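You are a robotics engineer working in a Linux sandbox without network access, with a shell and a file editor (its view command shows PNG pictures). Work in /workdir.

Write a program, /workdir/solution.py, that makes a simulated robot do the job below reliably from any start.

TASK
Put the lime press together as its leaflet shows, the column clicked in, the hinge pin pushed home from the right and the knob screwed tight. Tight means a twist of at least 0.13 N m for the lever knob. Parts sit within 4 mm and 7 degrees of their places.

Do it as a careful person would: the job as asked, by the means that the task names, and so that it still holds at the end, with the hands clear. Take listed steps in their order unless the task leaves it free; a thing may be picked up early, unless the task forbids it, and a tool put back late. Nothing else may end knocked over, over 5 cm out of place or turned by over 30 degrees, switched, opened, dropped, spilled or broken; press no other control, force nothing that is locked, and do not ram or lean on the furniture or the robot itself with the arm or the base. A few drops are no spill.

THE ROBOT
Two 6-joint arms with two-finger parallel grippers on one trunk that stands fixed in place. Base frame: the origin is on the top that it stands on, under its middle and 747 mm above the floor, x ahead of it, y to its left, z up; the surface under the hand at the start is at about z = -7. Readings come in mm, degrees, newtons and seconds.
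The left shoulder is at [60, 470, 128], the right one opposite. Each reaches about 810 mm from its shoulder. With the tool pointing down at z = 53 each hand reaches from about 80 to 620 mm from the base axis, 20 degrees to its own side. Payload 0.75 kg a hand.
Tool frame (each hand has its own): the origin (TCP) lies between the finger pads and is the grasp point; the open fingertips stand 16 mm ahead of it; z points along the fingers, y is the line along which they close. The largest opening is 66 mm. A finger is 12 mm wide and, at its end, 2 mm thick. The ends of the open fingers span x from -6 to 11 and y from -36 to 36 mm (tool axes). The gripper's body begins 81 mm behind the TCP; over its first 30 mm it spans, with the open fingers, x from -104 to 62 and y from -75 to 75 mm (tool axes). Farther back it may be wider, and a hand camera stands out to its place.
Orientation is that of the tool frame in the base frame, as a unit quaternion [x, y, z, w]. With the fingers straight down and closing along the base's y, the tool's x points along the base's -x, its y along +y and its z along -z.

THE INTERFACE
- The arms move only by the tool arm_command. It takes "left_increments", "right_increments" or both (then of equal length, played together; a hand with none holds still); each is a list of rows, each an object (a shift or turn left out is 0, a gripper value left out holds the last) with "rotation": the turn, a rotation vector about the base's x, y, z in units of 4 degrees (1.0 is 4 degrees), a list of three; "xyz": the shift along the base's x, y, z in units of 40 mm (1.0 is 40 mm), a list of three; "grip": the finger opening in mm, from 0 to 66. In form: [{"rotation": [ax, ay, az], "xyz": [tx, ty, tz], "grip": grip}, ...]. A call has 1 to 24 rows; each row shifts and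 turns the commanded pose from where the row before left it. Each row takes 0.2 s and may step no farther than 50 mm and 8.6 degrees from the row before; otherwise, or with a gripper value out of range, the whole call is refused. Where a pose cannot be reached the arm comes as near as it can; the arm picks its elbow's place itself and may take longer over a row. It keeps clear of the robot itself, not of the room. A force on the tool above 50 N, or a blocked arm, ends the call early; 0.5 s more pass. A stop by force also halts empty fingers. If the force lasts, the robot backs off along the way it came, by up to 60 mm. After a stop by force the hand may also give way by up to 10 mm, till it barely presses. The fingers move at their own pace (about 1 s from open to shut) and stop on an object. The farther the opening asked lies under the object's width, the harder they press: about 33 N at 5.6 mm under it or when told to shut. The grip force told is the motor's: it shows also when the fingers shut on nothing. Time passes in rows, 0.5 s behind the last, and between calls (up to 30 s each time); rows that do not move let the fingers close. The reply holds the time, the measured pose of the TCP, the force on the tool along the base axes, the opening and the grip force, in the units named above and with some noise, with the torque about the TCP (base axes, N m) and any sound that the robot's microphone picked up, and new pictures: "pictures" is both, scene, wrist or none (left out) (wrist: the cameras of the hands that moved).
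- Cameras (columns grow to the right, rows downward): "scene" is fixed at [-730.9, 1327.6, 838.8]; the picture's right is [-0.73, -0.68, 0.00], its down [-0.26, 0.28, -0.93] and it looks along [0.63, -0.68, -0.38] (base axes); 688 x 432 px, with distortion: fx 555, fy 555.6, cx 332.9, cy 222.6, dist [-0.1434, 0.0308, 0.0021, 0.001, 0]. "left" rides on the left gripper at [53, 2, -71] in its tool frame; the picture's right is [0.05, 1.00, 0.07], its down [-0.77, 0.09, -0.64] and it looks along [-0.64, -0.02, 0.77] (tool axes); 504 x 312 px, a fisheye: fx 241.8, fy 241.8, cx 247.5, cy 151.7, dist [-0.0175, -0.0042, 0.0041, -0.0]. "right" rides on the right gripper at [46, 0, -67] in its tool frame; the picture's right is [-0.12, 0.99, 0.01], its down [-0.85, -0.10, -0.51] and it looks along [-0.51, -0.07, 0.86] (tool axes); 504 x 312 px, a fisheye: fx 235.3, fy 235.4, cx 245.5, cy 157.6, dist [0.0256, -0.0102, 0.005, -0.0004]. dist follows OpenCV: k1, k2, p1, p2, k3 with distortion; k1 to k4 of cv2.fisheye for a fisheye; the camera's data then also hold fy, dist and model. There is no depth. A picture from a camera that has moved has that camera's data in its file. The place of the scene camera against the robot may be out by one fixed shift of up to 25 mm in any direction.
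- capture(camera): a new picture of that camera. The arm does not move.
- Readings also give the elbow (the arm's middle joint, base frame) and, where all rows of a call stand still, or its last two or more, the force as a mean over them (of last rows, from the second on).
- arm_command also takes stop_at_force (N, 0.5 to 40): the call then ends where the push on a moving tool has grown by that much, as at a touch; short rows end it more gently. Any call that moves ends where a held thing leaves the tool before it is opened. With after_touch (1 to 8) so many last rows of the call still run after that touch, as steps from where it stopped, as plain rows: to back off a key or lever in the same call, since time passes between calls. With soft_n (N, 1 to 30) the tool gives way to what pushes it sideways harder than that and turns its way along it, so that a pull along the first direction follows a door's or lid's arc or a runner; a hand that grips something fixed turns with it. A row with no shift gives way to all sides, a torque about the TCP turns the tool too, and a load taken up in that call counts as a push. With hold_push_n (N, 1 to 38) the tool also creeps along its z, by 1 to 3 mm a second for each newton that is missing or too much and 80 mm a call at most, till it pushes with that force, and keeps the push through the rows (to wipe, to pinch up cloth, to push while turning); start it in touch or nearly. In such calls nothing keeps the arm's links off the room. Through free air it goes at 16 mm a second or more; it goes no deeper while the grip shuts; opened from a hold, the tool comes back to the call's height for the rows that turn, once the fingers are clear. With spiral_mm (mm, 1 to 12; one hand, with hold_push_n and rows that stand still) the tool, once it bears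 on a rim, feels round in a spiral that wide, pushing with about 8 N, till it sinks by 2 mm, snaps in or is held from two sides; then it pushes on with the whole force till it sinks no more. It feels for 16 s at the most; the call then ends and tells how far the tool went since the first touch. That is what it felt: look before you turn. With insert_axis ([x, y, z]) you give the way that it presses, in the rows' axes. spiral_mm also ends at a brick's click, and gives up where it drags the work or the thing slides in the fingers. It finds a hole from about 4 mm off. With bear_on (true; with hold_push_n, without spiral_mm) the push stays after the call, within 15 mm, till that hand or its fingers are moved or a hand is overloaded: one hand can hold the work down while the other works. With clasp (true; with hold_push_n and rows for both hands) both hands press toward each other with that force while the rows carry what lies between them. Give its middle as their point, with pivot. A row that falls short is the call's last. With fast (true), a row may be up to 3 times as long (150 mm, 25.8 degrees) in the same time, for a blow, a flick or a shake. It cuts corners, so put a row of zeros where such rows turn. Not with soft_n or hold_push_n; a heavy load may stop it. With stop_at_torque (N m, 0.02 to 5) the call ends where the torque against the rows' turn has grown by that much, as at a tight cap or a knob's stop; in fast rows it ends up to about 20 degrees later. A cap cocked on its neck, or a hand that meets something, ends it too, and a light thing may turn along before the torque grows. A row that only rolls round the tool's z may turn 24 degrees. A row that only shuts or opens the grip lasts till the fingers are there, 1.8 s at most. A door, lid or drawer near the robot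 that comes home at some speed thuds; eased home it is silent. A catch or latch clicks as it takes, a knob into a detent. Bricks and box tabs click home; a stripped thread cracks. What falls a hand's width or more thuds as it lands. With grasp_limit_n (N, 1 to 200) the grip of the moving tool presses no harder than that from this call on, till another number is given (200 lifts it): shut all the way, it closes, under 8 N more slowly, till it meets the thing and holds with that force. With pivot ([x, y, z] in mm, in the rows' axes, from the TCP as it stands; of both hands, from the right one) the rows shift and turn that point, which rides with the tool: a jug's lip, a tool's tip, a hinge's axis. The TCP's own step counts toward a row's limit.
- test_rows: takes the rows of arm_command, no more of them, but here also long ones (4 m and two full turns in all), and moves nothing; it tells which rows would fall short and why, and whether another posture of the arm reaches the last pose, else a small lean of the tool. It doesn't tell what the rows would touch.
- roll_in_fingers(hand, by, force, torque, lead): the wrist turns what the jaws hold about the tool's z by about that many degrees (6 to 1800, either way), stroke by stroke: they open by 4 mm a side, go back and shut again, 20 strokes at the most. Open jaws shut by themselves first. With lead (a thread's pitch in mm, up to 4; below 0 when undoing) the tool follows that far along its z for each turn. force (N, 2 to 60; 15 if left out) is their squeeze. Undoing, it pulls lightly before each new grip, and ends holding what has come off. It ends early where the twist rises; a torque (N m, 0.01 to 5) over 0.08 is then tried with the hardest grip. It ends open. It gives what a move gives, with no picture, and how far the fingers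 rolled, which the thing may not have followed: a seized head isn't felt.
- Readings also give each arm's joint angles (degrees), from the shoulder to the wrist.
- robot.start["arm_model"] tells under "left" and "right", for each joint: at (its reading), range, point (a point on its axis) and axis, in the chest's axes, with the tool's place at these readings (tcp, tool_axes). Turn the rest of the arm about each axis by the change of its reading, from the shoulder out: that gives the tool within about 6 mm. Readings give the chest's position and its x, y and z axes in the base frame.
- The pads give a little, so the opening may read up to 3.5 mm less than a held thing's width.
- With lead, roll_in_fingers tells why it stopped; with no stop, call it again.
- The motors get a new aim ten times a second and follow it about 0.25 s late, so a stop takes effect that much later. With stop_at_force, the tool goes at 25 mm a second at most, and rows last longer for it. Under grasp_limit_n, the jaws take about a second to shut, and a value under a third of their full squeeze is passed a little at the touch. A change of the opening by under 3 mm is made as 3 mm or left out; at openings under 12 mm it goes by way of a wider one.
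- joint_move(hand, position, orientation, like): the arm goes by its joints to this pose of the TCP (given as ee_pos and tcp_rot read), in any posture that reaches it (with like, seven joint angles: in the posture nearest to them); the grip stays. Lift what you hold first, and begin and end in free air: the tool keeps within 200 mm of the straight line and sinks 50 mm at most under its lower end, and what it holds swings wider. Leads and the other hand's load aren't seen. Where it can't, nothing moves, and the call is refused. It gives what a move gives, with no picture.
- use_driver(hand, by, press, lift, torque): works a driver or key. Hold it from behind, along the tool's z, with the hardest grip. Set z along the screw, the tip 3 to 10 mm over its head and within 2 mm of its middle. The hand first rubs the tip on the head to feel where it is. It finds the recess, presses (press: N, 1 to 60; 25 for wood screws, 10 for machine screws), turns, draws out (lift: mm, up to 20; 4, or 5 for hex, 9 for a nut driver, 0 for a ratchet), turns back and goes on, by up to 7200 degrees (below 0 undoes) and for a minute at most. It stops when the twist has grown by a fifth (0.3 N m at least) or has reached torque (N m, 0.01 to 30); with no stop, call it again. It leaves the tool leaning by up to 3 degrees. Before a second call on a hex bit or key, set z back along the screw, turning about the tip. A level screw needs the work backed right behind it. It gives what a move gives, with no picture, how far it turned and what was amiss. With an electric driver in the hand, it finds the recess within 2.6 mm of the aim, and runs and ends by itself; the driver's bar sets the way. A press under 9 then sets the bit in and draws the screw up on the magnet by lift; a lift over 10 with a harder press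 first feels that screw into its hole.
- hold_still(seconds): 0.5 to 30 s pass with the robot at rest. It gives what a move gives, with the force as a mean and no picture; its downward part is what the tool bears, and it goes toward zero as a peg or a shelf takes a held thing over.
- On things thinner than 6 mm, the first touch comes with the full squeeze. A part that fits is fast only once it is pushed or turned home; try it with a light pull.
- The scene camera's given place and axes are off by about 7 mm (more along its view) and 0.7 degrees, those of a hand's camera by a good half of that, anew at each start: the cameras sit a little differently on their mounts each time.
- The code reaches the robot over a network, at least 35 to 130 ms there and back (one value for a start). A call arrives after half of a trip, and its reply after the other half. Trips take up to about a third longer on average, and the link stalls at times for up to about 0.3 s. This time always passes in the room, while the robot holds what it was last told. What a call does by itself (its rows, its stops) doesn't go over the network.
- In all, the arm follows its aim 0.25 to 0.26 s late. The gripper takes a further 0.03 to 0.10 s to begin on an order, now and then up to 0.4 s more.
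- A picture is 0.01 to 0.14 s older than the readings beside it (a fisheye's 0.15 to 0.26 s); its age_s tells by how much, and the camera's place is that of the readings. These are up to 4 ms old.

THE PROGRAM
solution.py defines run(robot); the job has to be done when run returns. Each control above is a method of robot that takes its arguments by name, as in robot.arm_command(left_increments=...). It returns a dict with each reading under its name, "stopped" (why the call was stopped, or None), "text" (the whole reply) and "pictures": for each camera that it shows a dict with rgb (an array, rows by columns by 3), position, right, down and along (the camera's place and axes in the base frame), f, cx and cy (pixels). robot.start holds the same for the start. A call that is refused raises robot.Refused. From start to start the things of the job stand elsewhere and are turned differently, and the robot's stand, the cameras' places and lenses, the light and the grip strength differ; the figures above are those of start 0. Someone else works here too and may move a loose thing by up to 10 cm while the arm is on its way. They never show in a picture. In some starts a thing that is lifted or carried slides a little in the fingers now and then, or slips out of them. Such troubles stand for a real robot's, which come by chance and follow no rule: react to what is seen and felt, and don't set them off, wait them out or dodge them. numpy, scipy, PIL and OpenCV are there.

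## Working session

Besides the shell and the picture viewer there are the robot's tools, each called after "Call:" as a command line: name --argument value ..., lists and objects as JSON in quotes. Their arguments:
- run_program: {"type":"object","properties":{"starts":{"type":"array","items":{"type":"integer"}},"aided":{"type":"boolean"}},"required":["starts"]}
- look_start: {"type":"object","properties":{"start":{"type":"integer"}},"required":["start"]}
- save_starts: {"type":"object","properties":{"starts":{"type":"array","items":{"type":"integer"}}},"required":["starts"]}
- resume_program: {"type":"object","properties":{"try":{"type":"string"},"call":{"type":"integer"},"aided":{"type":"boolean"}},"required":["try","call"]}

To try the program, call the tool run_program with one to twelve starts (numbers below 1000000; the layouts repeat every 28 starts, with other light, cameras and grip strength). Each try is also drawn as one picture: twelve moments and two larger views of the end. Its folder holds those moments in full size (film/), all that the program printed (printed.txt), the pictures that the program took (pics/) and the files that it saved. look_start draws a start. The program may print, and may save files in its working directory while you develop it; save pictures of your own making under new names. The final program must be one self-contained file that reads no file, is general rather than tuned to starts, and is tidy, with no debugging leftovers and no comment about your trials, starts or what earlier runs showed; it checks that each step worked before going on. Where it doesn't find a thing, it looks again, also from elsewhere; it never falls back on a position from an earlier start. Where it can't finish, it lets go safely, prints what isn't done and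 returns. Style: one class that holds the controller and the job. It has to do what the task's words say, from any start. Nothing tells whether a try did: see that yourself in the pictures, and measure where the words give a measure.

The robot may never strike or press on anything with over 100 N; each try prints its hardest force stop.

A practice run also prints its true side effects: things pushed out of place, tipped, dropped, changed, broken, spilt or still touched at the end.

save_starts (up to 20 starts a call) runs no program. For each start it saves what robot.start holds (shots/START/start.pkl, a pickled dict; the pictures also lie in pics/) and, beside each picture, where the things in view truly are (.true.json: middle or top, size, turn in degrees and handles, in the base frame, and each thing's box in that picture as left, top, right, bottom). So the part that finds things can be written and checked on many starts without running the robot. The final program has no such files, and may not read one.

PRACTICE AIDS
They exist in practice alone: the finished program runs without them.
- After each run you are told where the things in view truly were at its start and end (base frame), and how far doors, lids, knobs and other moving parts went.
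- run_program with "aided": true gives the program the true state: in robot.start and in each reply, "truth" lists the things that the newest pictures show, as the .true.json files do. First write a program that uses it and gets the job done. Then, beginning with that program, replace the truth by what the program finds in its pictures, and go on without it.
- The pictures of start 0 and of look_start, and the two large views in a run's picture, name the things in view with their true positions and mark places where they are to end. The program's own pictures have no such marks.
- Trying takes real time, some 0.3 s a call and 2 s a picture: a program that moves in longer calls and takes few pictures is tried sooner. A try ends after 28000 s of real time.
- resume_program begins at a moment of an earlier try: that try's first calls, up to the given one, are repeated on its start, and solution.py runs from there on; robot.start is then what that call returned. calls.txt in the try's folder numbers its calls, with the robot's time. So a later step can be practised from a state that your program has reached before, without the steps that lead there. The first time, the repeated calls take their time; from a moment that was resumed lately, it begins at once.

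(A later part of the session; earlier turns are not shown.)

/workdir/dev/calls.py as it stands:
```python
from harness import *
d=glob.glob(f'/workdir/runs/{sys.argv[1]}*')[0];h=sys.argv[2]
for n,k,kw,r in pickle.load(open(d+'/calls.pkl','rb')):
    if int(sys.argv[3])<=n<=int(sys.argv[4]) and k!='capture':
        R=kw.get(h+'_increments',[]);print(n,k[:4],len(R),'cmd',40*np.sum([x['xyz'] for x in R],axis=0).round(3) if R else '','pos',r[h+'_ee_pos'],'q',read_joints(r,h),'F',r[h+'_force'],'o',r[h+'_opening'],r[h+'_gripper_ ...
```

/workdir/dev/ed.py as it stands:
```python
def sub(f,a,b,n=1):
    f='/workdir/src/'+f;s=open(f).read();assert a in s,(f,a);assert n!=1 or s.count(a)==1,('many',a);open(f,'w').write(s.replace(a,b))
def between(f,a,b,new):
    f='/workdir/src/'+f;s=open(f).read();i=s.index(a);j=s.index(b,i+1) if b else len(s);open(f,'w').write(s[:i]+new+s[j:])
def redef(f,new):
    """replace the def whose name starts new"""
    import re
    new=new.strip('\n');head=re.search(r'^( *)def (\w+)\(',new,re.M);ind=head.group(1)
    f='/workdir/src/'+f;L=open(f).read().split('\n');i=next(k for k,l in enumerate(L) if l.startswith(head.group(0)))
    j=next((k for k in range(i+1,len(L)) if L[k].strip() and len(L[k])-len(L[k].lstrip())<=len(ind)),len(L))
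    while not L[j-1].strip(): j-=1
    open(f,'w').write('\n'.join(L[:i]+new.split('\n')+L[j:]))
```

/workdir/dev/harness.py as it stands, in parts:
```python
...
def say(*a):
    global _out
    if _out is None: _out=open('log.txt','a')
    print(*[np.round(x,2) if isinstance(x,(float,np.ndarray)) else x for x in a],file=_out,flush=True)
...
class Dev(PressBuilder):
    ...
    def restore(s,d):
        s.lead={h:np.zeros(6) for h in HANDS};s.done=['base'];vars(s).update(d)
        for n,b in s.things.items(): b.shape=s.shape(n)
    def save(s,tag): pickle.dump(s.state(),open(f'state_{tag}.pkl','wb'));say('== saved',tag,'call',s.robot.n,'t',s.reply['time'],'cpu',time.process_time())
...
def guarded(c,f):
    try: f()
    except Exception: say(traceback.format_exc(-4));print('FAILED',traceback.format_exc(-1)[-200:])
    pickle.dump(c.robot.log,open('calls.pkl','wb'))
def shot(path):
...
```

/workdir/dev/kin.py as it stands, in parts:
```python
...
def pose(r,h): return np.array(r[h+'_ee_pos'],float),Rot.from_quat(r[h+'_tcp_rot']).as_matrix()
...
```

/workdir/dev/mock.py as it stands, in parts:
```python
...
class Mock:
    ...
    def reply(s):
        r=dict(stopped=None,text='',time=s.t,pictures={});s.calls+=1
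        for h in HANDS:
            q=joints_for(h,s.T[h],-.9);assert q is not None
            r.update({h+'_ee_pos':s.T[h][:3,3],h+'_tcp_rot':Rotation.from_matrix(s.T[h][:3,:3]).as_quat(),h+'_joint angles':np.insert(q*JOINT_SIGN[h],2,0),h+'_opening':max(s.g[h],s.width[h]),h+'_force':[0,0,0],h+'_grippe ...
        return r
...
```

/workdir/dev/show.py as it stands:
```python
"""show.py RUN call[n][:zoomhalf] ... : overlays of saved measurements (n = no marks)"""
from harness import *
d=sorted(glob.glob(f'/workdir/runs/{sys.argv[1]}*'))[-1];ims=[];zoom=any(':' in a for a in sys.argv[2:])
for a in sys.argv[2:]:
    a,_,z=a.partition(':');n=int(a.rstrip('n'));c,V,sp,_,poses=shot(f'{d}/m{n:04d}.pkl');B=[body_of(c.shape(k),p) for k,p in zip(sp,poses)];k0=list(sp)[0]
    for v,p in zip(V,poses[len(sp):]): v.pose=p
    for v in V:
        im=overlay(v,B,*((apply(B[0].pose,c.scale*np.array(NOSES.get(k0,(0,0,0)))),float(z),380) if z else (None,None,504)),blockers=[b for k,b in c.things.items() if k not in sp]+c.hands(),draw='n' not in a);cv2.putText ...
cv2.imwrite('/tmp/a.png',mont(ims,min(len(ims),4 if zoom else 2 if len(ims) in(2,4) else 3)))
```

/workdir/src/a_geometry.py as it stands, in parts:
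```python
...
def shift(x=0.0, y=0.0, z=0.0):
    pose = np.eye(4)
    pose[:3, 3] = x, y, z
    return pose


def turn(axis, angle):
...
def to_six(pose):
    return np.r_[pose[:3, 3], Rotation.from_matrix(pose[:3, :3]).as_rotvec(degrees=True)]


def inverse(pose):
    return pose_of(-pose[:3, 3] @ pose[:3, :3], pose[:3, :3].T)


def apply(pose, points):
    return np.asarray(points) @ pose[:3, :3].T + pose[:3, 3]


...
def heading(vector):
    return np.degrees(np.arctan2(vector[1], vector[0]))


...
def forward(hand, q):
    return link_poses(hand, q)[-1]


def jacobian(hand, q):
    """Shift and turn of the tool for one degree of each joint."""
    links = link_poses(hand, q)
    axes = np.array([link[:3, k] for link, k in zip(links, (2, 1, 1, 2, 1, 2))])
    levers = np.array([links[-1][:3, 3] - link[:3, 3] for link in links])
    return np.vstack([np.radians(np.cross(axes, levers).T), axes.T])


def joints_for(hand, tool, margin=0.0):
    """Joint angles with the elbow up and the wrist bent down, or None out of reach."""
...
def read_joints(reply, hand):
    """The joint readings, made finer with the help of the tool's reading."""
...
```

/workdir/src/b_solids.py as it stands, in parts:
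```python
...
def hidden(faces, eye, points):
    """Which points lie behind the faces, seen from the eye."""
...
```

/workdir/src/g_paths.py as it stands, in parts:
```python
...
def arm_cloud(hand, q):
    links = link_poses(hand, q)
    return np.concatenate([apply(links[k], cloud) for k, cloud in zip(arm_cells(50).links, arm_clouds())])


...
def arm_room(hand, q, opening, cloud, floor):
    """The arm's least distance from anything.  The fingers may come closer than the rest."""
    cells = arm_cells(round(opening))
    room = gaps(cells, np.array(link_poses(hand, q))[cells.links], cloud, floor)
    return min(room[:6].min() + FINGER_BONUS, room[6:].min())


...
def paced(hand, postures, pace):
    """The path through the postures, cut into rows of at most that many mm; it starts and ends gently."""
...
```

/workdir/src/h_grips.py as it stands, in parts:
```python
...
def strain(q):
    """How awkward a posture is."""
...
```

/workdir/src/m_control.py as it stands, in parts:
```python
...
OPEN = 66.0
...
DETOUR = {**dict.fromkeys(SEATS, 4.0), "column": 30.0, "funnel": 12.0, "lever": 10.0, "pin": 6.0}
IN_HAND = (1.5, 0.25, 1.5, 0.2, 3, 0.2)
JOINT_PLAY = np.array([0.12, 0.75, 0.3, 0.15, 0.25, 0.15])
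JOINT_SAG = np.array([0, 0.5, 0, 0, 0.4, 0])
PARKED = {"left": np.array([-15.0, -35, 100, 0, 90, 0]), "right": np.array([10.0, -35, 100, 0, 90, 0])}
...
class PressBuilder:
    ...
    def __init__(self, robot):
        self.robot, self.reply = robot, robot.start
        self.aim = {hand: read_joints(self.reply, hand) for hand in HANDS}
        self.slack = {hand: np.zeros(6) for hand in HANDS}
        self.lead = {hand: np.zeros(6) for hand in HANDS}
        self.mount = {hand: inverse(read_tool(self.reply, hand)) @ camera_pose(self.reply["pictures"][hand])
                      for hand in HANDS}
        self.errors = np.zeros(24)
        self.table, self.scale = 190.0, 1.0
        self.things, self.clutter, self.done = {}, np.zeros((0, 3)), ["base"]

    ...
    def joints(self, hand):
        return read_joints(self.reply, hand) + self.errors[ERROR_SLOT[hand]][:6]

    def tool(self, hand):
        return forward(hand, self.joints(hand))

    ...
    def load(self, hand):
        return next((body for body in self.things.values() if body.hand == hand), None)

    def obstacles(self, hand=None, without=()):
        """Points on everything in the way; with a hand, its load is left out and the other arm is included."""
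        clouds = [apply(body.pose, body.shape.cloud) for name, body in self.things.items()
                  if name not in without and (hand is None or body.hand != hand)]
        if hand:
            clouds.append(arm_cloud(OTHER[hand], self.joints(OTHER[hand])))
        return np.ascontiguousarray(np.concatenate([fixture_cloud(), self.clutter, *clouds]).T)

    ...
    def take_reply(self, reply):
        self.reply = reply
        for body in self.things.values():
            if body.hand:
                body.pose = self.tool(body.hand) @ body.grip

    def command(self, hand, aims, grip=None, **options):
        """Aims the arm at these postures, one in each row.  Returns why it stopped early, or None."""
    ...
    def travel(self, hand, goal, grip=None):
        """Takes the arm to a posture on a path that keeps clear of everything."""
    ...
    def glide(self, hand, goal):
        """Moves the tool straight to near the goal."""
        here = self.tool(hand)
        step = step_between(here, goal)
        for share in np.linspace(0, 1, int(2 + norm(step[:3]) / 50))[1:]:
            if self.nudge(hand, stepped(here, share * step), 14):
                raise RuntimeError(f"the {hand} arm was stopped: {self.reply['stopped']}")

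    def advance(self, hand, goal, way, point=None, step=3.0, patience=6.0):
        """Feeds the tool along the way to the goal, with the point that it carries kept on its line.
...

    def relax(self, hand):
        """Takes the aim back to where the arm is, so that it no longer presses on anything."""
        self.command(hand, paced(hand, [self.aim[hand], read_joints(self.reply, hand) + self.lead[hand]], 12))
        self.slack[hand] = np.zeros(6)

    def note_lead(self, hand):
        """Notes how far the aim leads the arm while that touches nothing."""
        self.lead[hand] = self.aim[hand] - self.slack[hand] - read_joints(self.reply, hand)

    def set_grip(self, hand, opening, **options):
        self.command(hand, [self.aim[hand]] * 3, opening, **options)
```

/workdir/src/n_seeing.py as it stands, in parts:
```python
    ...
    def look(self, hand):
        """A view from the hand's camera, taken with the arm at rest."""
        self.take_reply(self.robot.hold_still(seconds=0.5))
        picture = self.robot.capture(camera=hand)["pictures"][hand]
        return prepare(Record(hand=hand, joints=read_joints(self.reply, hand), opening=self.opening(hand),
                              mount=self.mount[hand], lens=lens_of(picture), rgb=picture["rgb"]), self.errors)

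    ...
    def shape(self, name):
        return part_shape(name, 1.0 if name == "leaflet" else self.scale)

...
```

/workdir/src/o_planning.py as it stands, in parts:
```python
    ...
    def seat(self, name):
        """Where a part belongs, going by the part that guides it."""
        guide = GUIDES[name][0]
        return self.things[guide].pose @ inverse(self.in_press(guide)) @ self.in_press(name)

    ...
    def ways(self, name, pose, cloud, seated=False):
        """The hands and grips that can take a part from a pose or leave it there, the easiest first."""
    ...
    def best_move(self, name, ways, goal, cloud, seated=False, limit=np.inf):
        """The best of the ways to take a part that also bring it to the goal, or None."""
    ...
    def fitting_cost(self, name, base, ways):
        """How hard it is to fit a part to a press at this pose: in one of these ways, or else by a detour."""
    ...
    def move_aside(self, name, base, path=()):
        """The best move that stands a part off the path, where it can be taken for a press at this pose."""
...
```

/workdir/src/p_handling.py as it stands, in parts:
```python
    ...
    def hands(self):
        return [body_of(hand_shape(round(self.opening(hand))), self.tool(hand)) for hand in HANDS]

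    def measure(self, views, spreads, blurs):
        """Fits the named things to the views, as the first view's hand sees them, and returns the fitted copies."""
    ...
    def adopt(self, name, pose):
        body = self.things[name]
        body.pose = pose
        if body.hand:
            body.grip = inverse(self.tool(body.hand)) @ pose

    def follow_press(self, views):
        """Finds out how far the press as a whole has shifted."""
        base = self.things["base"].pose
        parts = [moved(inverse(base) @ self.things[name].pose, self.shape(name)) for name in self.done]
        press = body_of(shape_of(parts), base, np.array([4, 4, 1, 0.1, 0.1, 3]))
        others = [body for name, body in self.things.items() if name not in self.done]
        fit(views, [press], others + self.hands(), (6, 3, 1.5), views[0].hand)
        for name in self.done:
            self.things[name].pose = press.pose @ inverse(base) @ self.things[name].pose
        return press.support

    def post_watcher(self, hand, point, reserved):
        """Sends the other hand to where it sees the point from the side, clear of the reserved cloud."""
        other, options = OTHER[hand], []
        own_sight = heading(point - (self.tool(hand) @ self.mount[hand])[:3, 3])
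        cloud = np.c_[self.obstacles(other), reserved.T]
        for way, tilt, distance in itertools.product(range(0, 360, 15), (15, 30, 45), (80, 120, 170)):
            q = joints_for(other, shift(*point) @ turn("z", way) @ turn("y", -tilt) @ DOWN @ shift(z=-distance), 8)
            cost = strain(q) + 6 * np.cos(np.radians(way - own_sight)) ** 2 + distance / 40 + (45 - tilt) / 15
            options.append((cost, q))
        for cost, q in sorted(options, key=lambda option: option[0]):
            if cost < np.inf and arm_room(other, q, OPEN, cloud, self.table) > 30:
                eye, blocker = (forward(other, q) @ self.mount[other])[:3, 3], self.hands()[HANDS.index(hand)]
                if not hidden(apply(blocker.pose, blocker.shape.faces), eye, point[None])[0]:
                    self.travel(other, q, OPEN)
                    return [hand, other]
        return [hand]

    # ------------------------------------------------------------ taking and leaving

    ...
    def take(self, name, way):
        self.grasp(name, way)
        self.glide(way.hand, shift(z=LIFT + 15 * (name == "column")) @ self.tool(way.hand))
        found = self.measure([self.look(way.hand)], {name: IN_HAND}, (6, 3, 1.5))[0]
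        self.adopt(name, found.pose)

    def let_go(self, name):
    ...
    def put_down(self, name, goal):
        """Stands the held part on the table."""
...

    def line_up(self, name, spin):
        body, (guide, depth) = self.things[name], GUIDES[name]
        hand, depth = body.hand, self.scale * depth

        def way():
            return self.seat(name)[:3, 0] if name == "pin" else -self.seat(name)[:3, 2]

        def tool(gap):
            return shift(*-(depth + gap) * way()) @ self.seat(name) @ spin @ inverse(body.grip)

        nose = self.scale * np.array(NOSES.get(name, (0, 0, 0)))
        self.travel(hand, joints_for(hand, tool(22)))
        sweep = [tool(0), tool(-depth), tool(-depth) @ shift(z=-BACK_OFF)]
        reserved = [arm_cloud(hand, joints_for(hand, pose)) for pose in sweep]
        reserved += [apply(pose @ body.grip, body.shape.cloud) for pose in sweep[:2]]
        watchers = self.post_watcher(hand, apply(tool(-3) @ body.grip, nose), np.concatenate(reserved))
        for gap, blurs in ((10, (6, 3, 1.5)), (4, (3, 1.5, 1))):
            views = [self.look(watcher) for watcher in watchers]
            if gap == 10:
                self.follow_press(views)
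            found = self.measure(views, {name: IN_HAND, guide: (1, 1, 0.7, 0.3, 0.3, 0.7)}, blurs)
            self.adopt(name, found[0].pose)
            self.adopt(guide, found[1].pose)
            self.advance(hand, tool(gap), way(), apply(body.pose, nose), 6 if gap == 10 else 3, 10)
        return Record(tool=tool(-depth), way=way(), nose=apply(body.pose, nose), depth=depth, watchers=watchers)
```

```bash
cd /workdir && python3 - <<'E'
import sys; sys.path.insert(0,'dev')
from ed import *
sub('m_control.py',"JOINT_SAG =","STIFFNESS = np.array([800.0, 5000, 4200, 900, 700, 180])  # N mm for each degree\nJOINT_SAG =")
sub('m_control.py',"        self.reply = reply\n","        self.reply = reply\n        self.sounds += str(reply.get(\"heard\") or \"\")\n")
sub('m_control.py',"        self.robot, self.reply = robot, robot.start\n","        self.robot, self.reply, self.sounds = robot, robot.start, \"\"\n")
redef('m_control.py','''
    def relax(self, hand):
        self.press(hand, np.zeros(3))

    def press(self, hand, force):
        """Sets the aim so far ahead of the arm that the tool bears on what it touches with this force."""
        lead = self.lead[hand] + force @ np.degrees(jacobian(hand, self.joints(hand))[:3]) / STIFFNESS
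        goal = read_joints(self.reply, hand) + lead
        stopped = self.command(hand, paced(hand, [self.aim[hand], goal], 5 if force.any() else 12))
        self.slack[hand] = np.zeros(6)
        return stopped
''')
E
sed -i "s/s.done=\['base'\];vars/s.done=['base'];s.sounds='';vars/" dev/harness.py
cat > solution.py <<'E'
import sys; sys.path.insert(0,'/workdir/dev')
from harness import *
def run(robot):
    c=Dev(robot,'/workdir/runs/018_start11/state_in.pkl')
    def job():
        n='column';m=c.move;h=m.hand;p=c.plan
        for f in range(12,44,5):
            c.press(h,f*p.way);say(f,c.reply[h+'_force'],c.reply[h+'_torque'],to_six(c.tool(h)))
            if 'snap' in c.sounds: break
        c.let_go(n);c.done.append(n);c.things[n].pose=c.seat(n);c.save(n)
        for n in ('cup','holder','funnel','cone','spring','head','lever'):
            cl=c.obstacles(without=[n]);m=c.best_move(n,c.ways(n,c.things[n].pose,cl),c.seat(n),cl,True);h=m.hand;say('#',n,m.hand,m.cost,to_six(m.grip.tool))
            c.take(n,m);c.move=m;c.save(n+'_taken')
            p=c.plan=c.line_up(n,m.spin);c.save(n+'_lined');c.note_lead(h)
            over=-SHORT.get(n,-4)
            left=c.advance(h,shift(*over*p.way)@p.tool,p.way,p.nose,3,6)
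            if left>over+5 and left>3: raise RuntimeError('stuck')
            c.let_go(n);c.done.append(n);say('seated',to_six(inverse(c.seat(n)@m.spin)@c.things[n].pose));c.save(n)
    guarded(c,job)
E
```

```text
(no output)
```

Call:
resume_program --try "018_start11" --call 146

```text
start 11: the program ran to its end; ended at 259 s after 51 calls; force stops 0; side effects: none; picture: runs/020_start11/film.png
truly, at the start (base frame, mm): lime press base middle [389.0, -45.0, 41.0], turned -79.0 degrees; steel juice cup middle [293.0, -190.0, 23.0], turned -162.0 degrees; funnel holder middle [457.0, -256.0, 11.0], turned 59.0 degrees; press funnel middle [196.0, 153.0, 17.0], turned 29.0 degrees; strainer cone middle [145.0, -266.0, 15.0], turned -95.0 degrees; return spring middle [306.0, -319.0, 20.0], turned 159.0 degrees; press head middle [375.0, -429.0, 14.0], turned 59.0 degrees; press lever middle [523.0, -79.0, 22.0], turned 1.0 degrees; hinge pin middle [439.0, 142.0, 17.0], turned 28.0 degrees; press column middle [487.0, 185.0, 91.0], turned 90.0 degrees; lever knob middle [220.0, -84.0, 12.0], turned 132.0 degrees; blue clay cup middle [441.0, 467.0, 25.0], turned -77.0 degrees; green clay cup middle [307.0, 441.0, 25.0], turned -119.0 degrees; yellow clay cup middle [257.0, 530.0, 25.0], turned -116.0 degrees; deck rest middle [422.0, 696.0, 4.0], turned -76.0 degrees; tasting carrier leaflet middle [649.0, 712.0, 139.0], turned -90.0 degrees
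truly, at the end (base frame, mm): lime press base middle [301.0, -39.0, 41.0], turned -2.0 degrees; steel juice cup middle [301.0, -64.0, 34.0], turned -106.0 degrees; funnel holder middle [457.0, -256.0, 11.0], turned 59.0 degrees; press funnel middle [196.0, 153.0, 17.0], turned 29.0 degrees; strainer cone middle [145.0, -266.0, 15.0], turned -95.0 degrees; return spring middle [306.0, -319.0, 20.0], turned 159.0 degrees; press head middle [375.0, -429.0, 14.0], turned 59.0 degrees; press lever middle [523.0, -79.0, 22.0], turned 1.0 degrees; hinge pin middle [439.0, 144.0, 17.0], turned 28.0 degrees; press column middle [302.0, 11.0, 137.0], turned -2.0 degrees; lever knob middle [220.0, -84.0, 12.0], turned 132.0 degrees; press parts rack middle [417.0, 146.0, 18.0], turned -89.0 degrees; lime press leaflet middle [654.0, -353.0, 139.0], turned -90.0 degrees
FAILED ,m.hand,m.cost,to_six(m.grip.tool))
                                                                                                   ^^^^^^
AttributeError: 'NoneType' object has no attribute 'hand'
```

```bash
cd /workdir && dev/lg
```

```text
12 [3.9, -5.6, 10.0] [-0.39, -0.18, 0.17] [309.1 6.74 150.38 101.49 100.54 -41.25]
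17 [5.2, -7.5, 14.6] [-0.4, -0.19, 0.13] [308.56 8.31 150.5 102.11 100.23 -41.53]
22 [5.5, -10.7, 17.4] [-0.21, -0.22, 0.21] [307.35 10.61 150.1 103.05 100.12 -41.59]
27 [4.9, -11.6, 23.1] [-0.37, -0.42, 0.24] [305.82 12.18 149.85 104.03 99.77 -41.74]
151 SOUND heard: snap
32 [9.4, -15.4, 28.1] [-0.28, 0.03, 0.07] [305.08 14.97 148.45 104.95 99.89 -42.15]
153 grip (21.2,) 21.4 0.0
155 grip (66.0,) 66.0 0.0
157 measure column sup0.71 seen169 d[-0.1 0.9 -0.7 0.6 -0.3 -0.2]
== saved column call 157 t 211.4 cpu 0.86
# cup right 0.32 [-1.07 0. 44.13 0. 160. 0. ]
161 measure cup sup0.74 seen168 d[0.1 -0.2 -1.3 0.3 -0.3 1. ]
162 grip ((59.82274858630027),) 60.1 0.0
166 advance left -0.09 calls 4 [0.76 0.14 0.22 -0.05 -0.05 -0.15] F [-3.2, -2.9, 1.0]
167 grip (0,) 50.2 32.8
170 measure cup sup0.66 seen166 d[0. 0.1 0.2 0.1 0.3 -0. ]
== saved cup_taken call 170 t 230.1 cpu 1.24
press 0.72 [-5.89 10.53 -1.47 0.03 0.1 -3.15]
176 measure cup sup0.70 seen250 d[-0. 0.1 0. 0. -0.1 -0. ] base sup0.72 seen307 d[0.2 -0.3 0.2 0.1 0.3 -0. ]
179 advance left -0.94 calls 3 [1.99 0.75 0.92 0.22 -0.05 -0.22] F [-3.6, -3.1, 0.0]
183 measure cup sup0.71 seen255 d[0.1 0.1 -0.2 0. -0. -0. ] base sup0.72 seen295 d[0.2 -0.6 0.2 -0.1 0.1 0.2]
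186 advance left 0.81 calls 3 [-0.66 -1.1 -0.8 -0.41 0.11 0.05] F [-0.3, 0.2, 1.5]
== saved cup_lined call 186 t 249.1 cpu 2.35
191 advance left 4.22 calls 5 [-0.69 -0.33 -4.21 -0.46 -0.03 0.14] F [0.2, -1.1, 12.2]
193 grip (58.2,) 58.1 0.0
195 grip (66.0,) 66.0 0.1
197 measure cup sup0.76 seen177 d[0.7 -0.1 0.3 -0.5 -0.3 -0.5]
seated [-0.73 -1.01 0.62 -0.2 0.22 -0.53]
== saved cup call 197 t 258.9 cpu 2.44
Traceback (most recent call last):
 File "/workdir/dev/harness.py", line 46, in guarded
 try: f()
 ~^^
 File "solution.py", line 12, in job
 cl=c.obstacles(without=[n]);m=c.best_move(n,c.ways(n,c.things[n].pose,cl),c.seat(n),cl,True);h=m.hand;say('#',n,m.hand,m.cost,to_six(m.grip.tool))
 ^^^^^^
AttributeError: 'NoneType' object has no attribute 'hand'
```

```bash
cd /workdir && python3 - <<'E'
import sys; sys.path.insert(0,'dev')
from ed import *
sub('m_control.py',"STIFFNESS = np.array([800.0, 5000, 4200, 900, 700, 180])  # N mm for each degree\n","")
between('m_control.py','    def relax(','    def note_lead','''    def relax(self, hand):
        """Takes the aim back to where the arm is, so that it no longer presses on anything."""
        self.command(hand, paced(hand, [self.aim[hand], read_joints(self.reply, hand) + self.lead[hand]], 12))
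        self.slack[hand] = np.zeros(6)

''')
open('src/q_job.py','w').write('''
    # ------------------------------------------------------------ the job

    def shift_part(self, name, move):
        if not move:
            raise RuntimeError(f"no hand can move the {name}")
        self.take(name, move)
        self.put_down(name, move.goal)

    def fetch(self, name):
        """Takes a part with a grip that suits its seat, if need be after standing it elsewhere."""
        base = self.things["base"].pose
        limit = self.fitting_cost(name, base, None) + DETOUR[name] + 1
        for _ in range(3):
            cloud = self.obstacles(without=[name])
            move = self.best_move(name, self.ways(name, self.things[name].pose, cloud), self.seat(name), cloud, True)
            aside = None if move and move.cost < limit else self.move_aside(name, base)
            if move and not (aside and aside.cost + aside.onward + DETOUR[name] < move.cost):
                self.take(name, move)
                return move
            self.shift_part(name, aside)
        raise RuntimeError(f"no grip brings the {name} to its seat")
''')
E
cat > solution.py <<'E'
import sys; sys.path.insert(0,'/workdir/dev')
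from harness import *
def run(robot):
    c=Dev(robot,'/workdir/runs/020_start11/state_cup.pkl')
    def job():
        for n in ('holder','funnel','cone','spring','head','lever'):
            m=c.move=c.fetch(n);h=m.hand;say('#',n,m.hand,m.cost,to_six(m.grip.tool));c.save(n+'_taken')
            p=c.plan=c.line_up(n,m.spin);c.note_lead(h);c.save(n+'_lined')
            over=-SHORT.get(n,-4)
            left=c.advance(h,shift(*over*p.way)@p.tool,p.way,p.nose,3,6)
            if left>over+5 and left>3: raise RuntimeError('stuck')
            c.let_go(n);c.done.append(n);say('seated',to_six(inverse(c.seat(n)@m.spin)@c.things[n].pose));c.save(n)
    guarded(c,job)
E
```

```text
(no output)
```

Call:
resume_program --try "020_start11" --call 197

```text
start 11: the program ran to its end; ended at 348 s after 66 calls; force stops 0; side effects: press arm is still touched; picture: runs/021_start11/film.png
truly, at the start (base frame, mm): lime press base middle [389.0, -45.0, 41.0], turned -79.0 degrees; steel juice cup middle [293.0, -190.0, 23.0], turned -162.0 degrees; funnel holder middle [457.0, -256.0, 11.0], turned 59.0 degrees; press funnel middle [196.0, 153.0, 17.0], turned 29.0 degrees; strainer cone middle [145.0, -266.0, 15.0], turned -95.0 degrees; return spring middle [306.0, -319.0, 20.0], turned 159.0 degrees; press head middle [375.0, -429.0, 14.0], turned 59.0 degrees; press lever middle [523.0, -79.0, 22.0], turned 1.0 degrees; hinge pin middle [439.0, 142.0, 17.0], turned 28.0 degrees; press column middle [487.0, 185.0, 91.0], turned 90.0 degrees; lever knob middle [220.0, -84.0, 12.0], turned 132.0 degrees; blue clay cup middle [441.0, 467.0, 25.0], turned -77.0 degrees; green clay cup middle [307.0, 441.0, 25.0], turned -119.0 degrees; yellow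 clay cup middle [257.0, 530.0, 25.0], turned -116.0 degrees; deck rest middle [422.0, 696.0, 4.0], turned -76.0 degrees; tasting carrier leaflet middle [649.0, 712.0, 139.0], turned -90.0 degrees
truly, at the end (base frame, mm): lime press base middle [301.0, -39.0, 41.0], turned -2.0 degrees; steel juice cup middle [301.0, -64.0, 34.0], turned -106.0 degrees; funnel holder middle [302.0, -36.0, 232.0], turned -3.0 degrees; press funnel middle [196.0, 153.0, 17.0], turned 29.0 degrees; strainer cone middle [145.0, -266.0, 15.0], turned -95.0 degrees; return spring middle [306.0, -319.0, 20.0], turned 159.0 degrees; press head middle [375.0, -429.0, 14.0], turned 59.0 degrees; press lever middle [523.0, -79.0, 22.0], turned 1.0 degrees; hinge pin middle [439.0, 144.0, 17.0], turned 28.0 degrees; press column middle [302.0, 11.0, 137.0], turned -2.0 degrees; lever knob middle [220.0, -84.0, 12.0], turned 132.0 degrees; press parts rack middle [417.0, 146.0, 18.0], turned -89.0 degrees
FAILED most recent call last):
  File "solution.py", line 11, in job
    if left>over+5 and left>3: raise RuntimeError('stuck')
                               ^^^^^^^^^^^^^^^^^^^^^^^^^^^
RuntimeError: stuck
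```

```bash
cd /workdir && dev/lg
```

```text
203 measure holder sup0.72 seen281 d[0. 0.1 0.4 -0.5 -0. 0.3]
204 grip ((44.07766176936803),) 43.9 0.0
208 advance left 0.2 calls 4 [0.13 1.36 -1.12 -0.01 0.32 0.19] F [8.7, 7.3, -2.2]
209 grip (0,) 35.6 32.9
212 measure holder sup0.66 seen334 d[-0.2 0.1 -0.1 0.2 0.1 -0.2]
218 advance left -0.03 calls 4 [0.32 -0.63 0.02 -0.16 -0.26 -0.3 ] F [-0.4, 0.2, -0.3]
223 advance left 5.98 calls 5 [-0.95 -0.53 -5.96 0.01 0.31 -0.26] F [-1.0, -0.9, 6.6]
225 grip (43.6,) 43.6 0.1
227 grip (66.0,) 65.7 0.0
229 measure holder sup0.72 seen277 d[0.7 -0.4 -0.4 -0.9 -1.1 0.1]
232 measure holder sup0.70 seen106 d[0.9 -0.1 -0.1 -0.4 0.4 -0.4]
233 grip ((38.397472221487405),) 38.6 0.1
238 advance left -1.0 calls 5 [0.73 0.78 0.65 -0.01 -0.14 0.07] F [1.4, 2.3, 0.0]
239 grip (0,) 29.4 32.6
242 measure holder sup0.45 seen204 d[0.7 0.1 -0.6 0.2 0.9 0.5]
# holder right 0.8 [5.3 -0. 26.78 -166.3 0. 68.88]
== saved holder_taken call 242 t 323.1 cpu 2.93
press 0.69 [0.73 -2.12 0.66 0.05 0.02 -0.96]
249 measure holder sup0.54 seen341 d[-0.1 0.2 0.1 0.1 -0.2 0.4] column sup0.67 seen74 d[0.3 0.3 -0.8 -0. 0.1 0.2]
252 advance left -2.08 calls 3 [0.85 0.2 2.07 0.07 0.01 0.11] F [5.2, 6.4, 0.1]
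256 measure holder sup0.56 seen342 d[-0.5 0.2 0.7 0. -0.2 0.3] column sup0.72 seen66 d[-0.1 0.8 0.1 -0.1 0. 0.2]
259 advance left -0.56 calls 3 [0.26 -0.16 0.57 -0.03 -0.15 -0.3 ] F [-2.3, -2.8, -1.7]
== saved holder_lined call 259 t 345.1 cpu 3.37
263 advance left 128.05 calls 4 [-1.25 -0.42 -128. -0.57 0.25 0.38] F [2.3, 1.2, 4.8]
Traceback (most recent call last):
 File "/workdir/dev/harness.py", line 46, in guarded
 try: f()
 ~^^
 File "solution.py", line 11, in job
 if left>over+5 and left>3: raise RuntimeError('stuck')
 ^^^^^^^^^^^^^^^^^^^^^^^^^^^
RuntimeError: stuck
```

```bash
cd /workdir/dev && python3 show.py 021 249 256 && cp /tmp/a.png /tmp/b.png && python3 show.py 021 249:30 249n:30 256:30 256n:30; python3 calls.py 021 right 256 264
```

```text
257 arm_ 1 cmd [ 2.44  1.04 -9.24] pos [301.1, 7.6, 252.9] q [ 55.     9.58  84.68  30.61  48.78 -48.7 ] F [2.2, 1.0, -0.1] o 29.4 33.0 
258 arm_ 1 cmd [ 0.52  0.2  -2.88] pos [301.2, 8.2, 252.3] q [ 54.89   9.69  84.76  31.21  48.67 -49.28] F [-0.6, 1.3, -0.6] o 29.4 32.5 
259 arm_ 1 cmd [ 0.76 -0.44 -2.72] pos [301.6, 8.2, 248.8] q [ 54.8   10.03  84.78  31.32  48.89 -49.58] F [-2.3, -2.8, -1.7] o 29.4 33.0 
260 arm_ 1 cmd [-0.96  0.12 -2.  ] pos [302.8, 7.9, 246.0] q [ 54.78  10.05  85.32  31.31  48.13 -49.59] F [1.8, 1.9, -0.2] o 29.4 32.5 
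261 arm_ 1 cmd [-1.76  0.04 -1.4 ] pos [303.3, 8.6, 246.1] q [ 54.78  10.07  85.39  31.51  47.79 -49.61] F [2.4, 2.0, 5.6] o 29.4 33.1 
262 arm_ 1 cmd [-2.04 -1.84  3.28] pos [302.6, 8.1, 246.0] q [ 54.85   9.86  85.7   31.42  47.59 -49.7 ] F [5.7, 6.7, 3.8] o 29.4 32.9 
263 arm_ 1 cmd [ 0.    0.92 -9.4 ] pos [302.5, 7.9, 245.9] q [ 54.87   9.68  86.09  31.6   47.1  -49.88] F [2.3, 1.2, 4.8] o 29.4 33.0 
```

View /tmp/b.png

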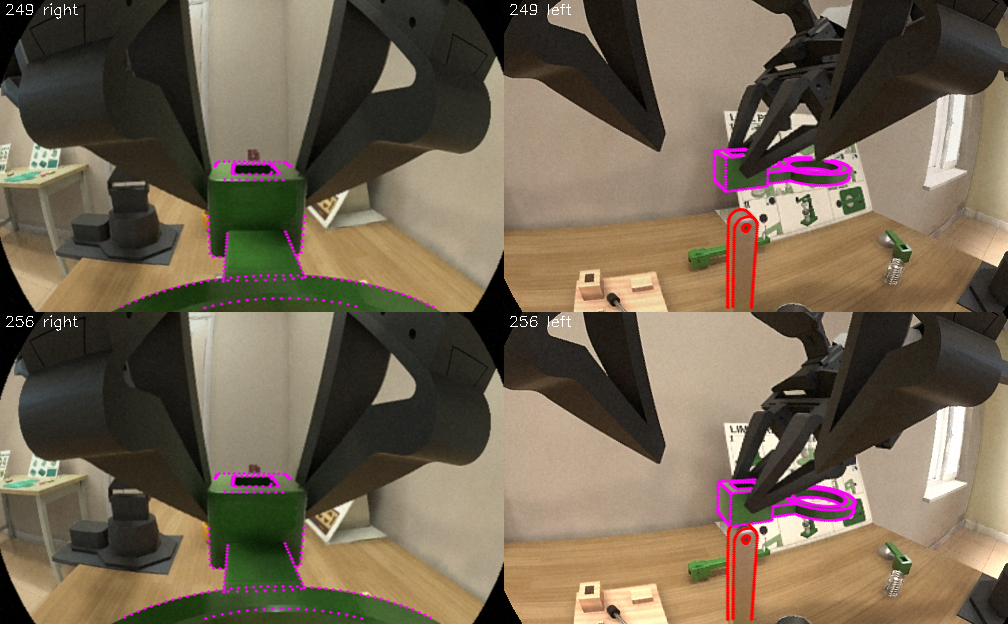

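View /tmp/a.png

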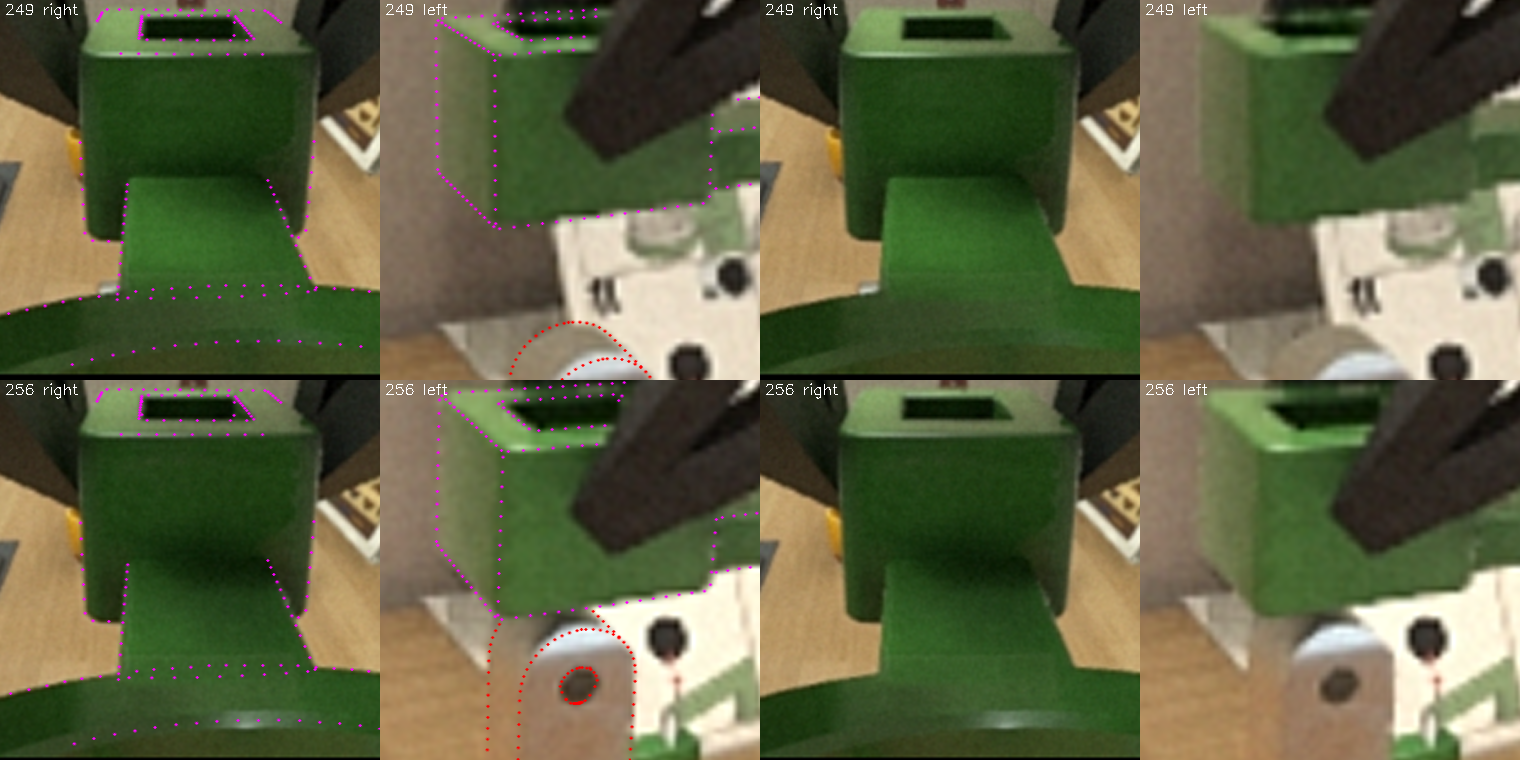

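```bash
cd /workdir && sed -i "s/    pickle.dump(c.robot.log,open('calls.pkl','wb'))/    c.save('end');pickle.dump(c.robot.log,open('calls.pkl','wb'))/; s/say(traceback.format_exc(-4));print('FAILED',traceback.format_exc(-1)\[-200:\])/say('\\\\n'.join(l[:160] for l in traceback.format_exc(-3).split('\\\\n')[1:] if l.strip(' ^~')))/" dev/harness.py && tail -8 dev/harness.py | head -5
cat > solution.py <<'E'
import sys; sys.path.insert(0,'/workdir/dev')
from harness import *
def run(robot):
    c=Dev(robot,'/workdir/runs/021_start11/state_holder_lined.pkl')
    def job():
        n='holder';m=c.move;h=m.hand;p=c.plan;b=c.things[n]
        def rel(): return to_six(inverse(c.seat(n))@b.pose)
        left=c.advance(h,p.tool,p.way,p.nose,3,2);say(rel())
        c.command(h,[c.aim[h]]*2,hold_push_n=6,spiral_mm=4,insert_axis=p.way.tolist());say(rel(),c.reply['time'],c.reply[h+'_force'],[l for l in c.reply['text'].split('\n') if not l.startswith(('left','right','chest'))])
        c.command(h,[c.aim[h]]*2);say(rel(),c.reply[h+'_force'])
        c.aim[h]=read_joints(c.reply,h)
        left=c.advance(h,shift(z=8)@p.tool,p.way,b.pose[:3,3],5,10);say(rel())
    guarded(c,job)
E
```

```text
    def set_grip(s,hand,*a,**k):
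        r=super().set_grip(hand,*a,**k);say(s.robot.n,'grip',a,s.opening(hand),s.reply[hand+'_gripper_force']);return r
def guarded(c,f):
    try: f()
    except Exception: say('\n'.join(l[:160] for l in traceback.format_exc(-3).split('\n')[1:] if l.strip(' ^~')))
```

Call:
resume_program --try "021_start11" --call 259

```text
start 11: the program ran to its end; ended at 376 s after 30 calls; force stops 0; side effects: press arm is still touched; picture: runs/022_start11/film.png
truly, at the start (base frame, mm): lime press base middle [389.0, -45.0, 41.0], turned -79.0 degrees; steel juice cup middle [293.0, -190.0, 23.0], turned -162.0 degrees; funnel holder middle [457.0, -256.0, 11.0], turned 59.0 degrees; press funnel middle [196.0, 153.0, 17.0], turned 29.0 degrees; strainer cone middle [145.0, -266.0, 15.0], turned -95.0 degrees; return spring middle [306.0, -319.0, 20.0], turned 159.0 degrees; press head middle [375.0, -429.0, 14.0], turned 59.0 degrees; press lever middle [523.0, -79.0, 22.0], turned 1.0 degrees; hinge pin middle [439.0, 142.0, 17.0], turned 28.0 degrees; press column middle [487.0, 185.0, 91.0], turned 90.0 degrees; lever knob middle [220.0, -84.0, 12.0], turned 132.0 degrees; blue clay cup middle [441.0, 467.0, 25.0], turned -77.0 degrees; green clay cup middle [307.0, 441.0, 25.0], turned -119.0 degrees; yellow clay cup middle [257.0, 530.0, 25.0], turned -116.0 degrees; deck rest middle [422.0, 696.0, 4.0], turned -76.0 degrees; tasting carrier leaflet middle [649.0, 712.0, 139.0], turned -90.0 degrees
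truly, at the end (base frame, mm): lime press base middle [301.0, -41.0, 41.0], turned -3.0 degrees; steel juice cup middle [300.0, -65.0, 34.0], turned -108.0 degrees; funnel holder middle [302.0, -37.0, 104.0], turned -3.0 degrees; press funnel middle [196.0, 153.0, 17.0], turned 29.0 degrees; strainer cone middle [145.0, -266.0, 15.0], turned -95.0 degrees; return spring middle [306.0, -319.0, 20.0], turned 159.0 degrees; press head middle [375.0, -429.0, 14.0], turned 59.0 degrees; press lever middle [523.0, -79.0, 22.0], turned 1.0 degrees; hinge pin middle [439.0, 144.0, 17.0], turned 28.0 degrees; press column middle [303.0, 9.0, 137.0], turned -3.0 degrees; lever knob middle [220.0, -84.0, 12.0], turned 132.0 degrees; press parts rack middle [417.0, 146.0, 18.0], turned -89.0 degrees; green clay cup middle [307.0, 441.0, 25.0], turned -119.0 degrees
```

```bash
cd /workdir && dev/lg
```

```text
261 advance left 136.37 calls 2 [-1.98 -1.12 -136.33 -0.38 -0.06 0.35] F [4.2, 2.4, 6.8]
[-0.79 1.31 136.37 -0.08 0.38 -0.35]
262 STOPPED stopped in row 2 (right hand): it sank and bears again, or is held from two sides; the commanded pose is now the measured one
[-4.02 -1.23 130.09 0.19 1.12 -0.52] 354.6 [-0.4, -2.9, 2.4] ['time: 354.6', 'the right tool went since the first touch: [-2.7, 3.3, -6.2]', 'stopped in row 2 (right hand): it sank and bears again, or is held from two sides; the commanded pose is now the measured one']
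[-4.02 -1.23 130.11 0.27 1.13 -0.47] [0.6, 1.0, 0.4]
289 advance left -0.53 calls 26 [-0.91 0.81 0.52 0.12 -0.01 0.2 ] F [-1.8, 3.0, 0.0]
[0.85 0.93 7.47 -0.01 -0.12 -0.2 ]
== saved end call 289 t 375.5 cpu 0.97
```

```bash
cd /workdir && python3 - <<'E'
import sys; sys.path.insert(0,'dev')
from ed import *
between('p_handling.py','    def post_watcher(','    # ------------------------------------------------------------ taking','''    def watch_post(self, hand, point, sight, reserved):
        """A posture in which the other hand sees the point along about this heading, clear of the reserved cloud."""
        other, options = OTHER[hand], []
        cloud = np.c_[self.obstacles(other), reserved.T]
        screens = [body for body in (self.hands()[HANDS.index(hand)], self.load(hand)) if body]
        screens = np.concatenate([apply(body.pose, body.shape.faces) for body in screens])
        for way, tilt, distance in itertools.product(range(0, 360, 15), (15, 30, 45), (50, 80, 120, 170)):
            q = joints_for(other, shift(*point) @ turn("z", way) @ turn("y", -tilt) @ DOWN @ shift(z=-distance), 8)
            cost = strain(q) + 8 * np.sin(np.radians(way - sight)) ** 2 + distance / 40 + abs(tilt - 35) / 20
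            options.append((cost, way, q))
        for cost, way, q in sorted(options, key=lambda option: option[0]):
            if cost < np.inf and arm_room(other, q, OPEN, cloud, self.table) > 28:
                if not hidden(screens, (forward(other, q) @ self.mount[other])[:3, 3], point[None])[0]:
                    return Record(hand=other, posture=q, sight=way)
        return Record(hand=other, posture=PARKED[other], sight=sight)

    def view_from(self, post):
        self.travel(post.hand, post.posture)
        return self.look(post.hand)

''')
between('p_handling.py','    def line_up(',None,'''    # ------------------------------------------------------------ fitting parts together

    def way_in(self, name):
        return self.seat(name)[:3, 0] if name == "pin" else -self.seat(name)[:3, 2]

    def depth(self, name):
        return self.scale * GUIDES[name][1]

    def nose(self, name, pose=None):
        return apply(self.things[name].pose if pose is None else pose, self.scale * np.array(NOSES.get(name, (0, 0, 0))))

    def tool_for(self, name, out):
        """The tool's pose that holds a part this far out of its seat."""
        body = self.things[name]
        return shift(*-out * self.way_in(name)) @ self.seat(name) @ body.spin @ inverse(body.grip)

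    def feed(self, name, out, step, patience, aside=(0, 0, 0)):
        """Feeds the held part toward its seat till it is that far out of it.  Returns how far short it ended."""
        return self.advance(self.things[name].hand, shift(*aside) @ self.tool_for(name, out), self.way_in(name),
                            self.nose(name), step, patience)

    def line_up(self, name):
        """Holds a part just before its guide, and measures the two against each other from three sides."""
        body, guide, depth = self.things[name], GUIDES[name][0], self.depth(name)
        hand, spreads = body.hand, {name: IN_HAND, guide: (1, 1, 0.7, 0.3, 0.3, 0.3)}
        self.travel(hand, joints_for(hand, self.tool_for(name, depth + 22)))
        sweep = [self.tool_for(name, depth), self.tool_for(name, 0), self.tool_for(name, 0) @ shift(z=-BACK_OFF)]
        reserved = [arm_cloud(hand, joints_for(hand, pose)) for pose in sweep]
        reserved = np.concatenate(reserved + [apply(pose @ body.grip, body.shape.cloud) for pose in sweep[:2]])
        mouth = self.nose(name, self.tool_for(name, depth) @ body.grip)
        post = self.watch_post(hand, mouth, heading(self.things["base"].pose[:2, 1]), reserved)
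        views = [self.view_from(post), self.look(hand)][::-1]
        self.follow_press(views)
        self.refit(views, spreads, (6, 3, 1.5))
        self.feed(name, depth + 9, 6, 10)
        views = [self.look(hand), self.view_from(post)]
        views.append(self.view_from(self.watch_post(hand, mouth + 8 * self.way_in(name), post.sight + 90, reserved)))
        self.refit(views, spreads, (3, 1.5, 1))
        self.note_lead(hand)

    def enter(self, name):
        """Tries the held part lightly on its guide, a little aside each time, till it goes in."""
        hand, depth, way = self.things[name].hand, self.depth(name), self.way_in(name)
        across = self.things["base"].pose[:3, 0]
        for x, y in PECKS:
            aside = x * across + y * np.cross(way, across)
            if self.feed(name, max(depth - 6, 2), 1.6, 4, aside) < 2.5:
                return True
            self.relax(hand)
            self.glide(hand, shift(*-7 * way) @ self.tool(hand))
        return False
''')
sub('p_handling.py','''    def follow_press(''','''    def refit(self, views, spreads, blurs=(6, 3, 1.5)):
        found = self.measure(views, spreads, blurs)
        for name, body in zip(spreads, found):
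            self.adopt(name, body.pose)
        return found[0]

    def follow_press(''')
sub('m_control.py',"JOINT_PLAY =","PECKS = ((0, 0), (0, 0), (0.3, 0.7), (-0.3, -0.7), (-0.7, 1.3), (0.7, -1.3))\nJOINT_PLAY =")
sub('q_job.py',"                return move\n","                self.things[name].spin = move.spin\n                return move\n")
E
cat > solution.py <<'E'
import sys; sys.path.insert(0,'/workdir/dev')
from harness import *
def run(robot):
    c=Dev(robot,'/workdir/runs/021_start11/state_holder_taken.pkl')
    def job():
        for n in ('holder','funnel','cone','spring','head','lever'):
            if n=='holder': m=c.move;c.things[n].spin=m.spin
            else: m=c.move=c.fetch(n);say('#',n,m.hand,m.cost,to_six(m.grip.tool));c.save(n+'_taken')
            c.line_up(n);c.save(n+'_lined')
            if not c.enter(n): raise RuntimeError('no entry')
            c.feed(n,12,5,8);left=c.feed(n,SHORT.get(n,-4),2.5,5)
            if left>6: raise RuntimeError('stuck')
            c.let_go(n);c.done.append(n);say('seated',to_six(inverse(c.seat(n)@m.spin)@c.things[n].pose));c.save(n)
    guarded(c,job)
E
```

```text
(no output)
```

Call:
resume_program --try "021_start11" --call 242

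```text
start 11: the program ran to its end; ended at 717 s after 392 calls; force stops 0; side effects: press head is still touched; picture: runs/023_start11/film.png
truly, at the start (base frame, mm): lime press base middle [389.0, -45.0, 41.0], turned -79.0 degrees; steel juice cup middle [293.0, -190.0, 23.0], turned -162.0 degrees; funnel holder middle [457.0, -256.0, 11.0], turned 59.0 degrees; press funnel middle [196.0, 153.0, 17.0], turned 29.0 degrees; strainer cone middle [145.0, -266.0, 15.0], turned -95.0 degrees; return spring middle [306.0, -319.0, 20.0], turned 159.0 degrees; press head middle [375.0, -429.0, 14.0], turned 59.0 degrees; press lever middle [523.0, -79.0, 22.0], turned 1.0 degrees; hinge pin middle [439.0, 142.0, 17.0], turned 28.0 degrees; press column middle [487.0, 185.0, 91.0], turned 90.0 degrees; lever knob middle [220.0, -84.0, 12.0], turned 132.0 degrees; blue clay cup middle [441.0, 467.0, 25.0], turned -77.0 degrees; green clay cup middle [307.0, 441.0, 25.0], turned -119.0 degrees; yellow clay cup middle [257.0, 530.0, 25.0], turned -116.0 degrees; deck rest middle [422.0, 696.0, 4.0], turned -76.0 degrees; tasting carrier leaflet middle [649.0, 712.0, 139.0], turned -90.0 degrees
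truly, at the end (base frame, mm): lime press base middle [299.0, -44.0, 41.0], turned -2.0 degrees; steel juice cup middle [299.0, -68.0, 34.0], turned -106.0 degrees; funnel holder middle [299.0, -39.0, 96.0], turned -2.0 degrees; press funnel middle [298.0, -69.0, 85.0], turned 40.0 degrees; strainer cone middle [298.0, -71.0, 112.0], turned -65.0 degrees; return spring middle [300.0, 6.0, 132.0], turned 164.0 degrees; press head middle [300.0, -36.0, 229.0], turned 0.0 degrees; press lever middle [523.0, -79.0, 22.0], turned 1.0 degrees; hinge pin middle [439.0, 144.0, 17.0], turned 28.0 degrees; press column middle [301.0, 6.0, 137.0], turned -2.0 degrees; lever knob middle [220.0, -84.0, 12.0], turned 132.0 degrees; press parts rack middle [417.0, 146.0, 18.0], turned -89.0 degrees
```

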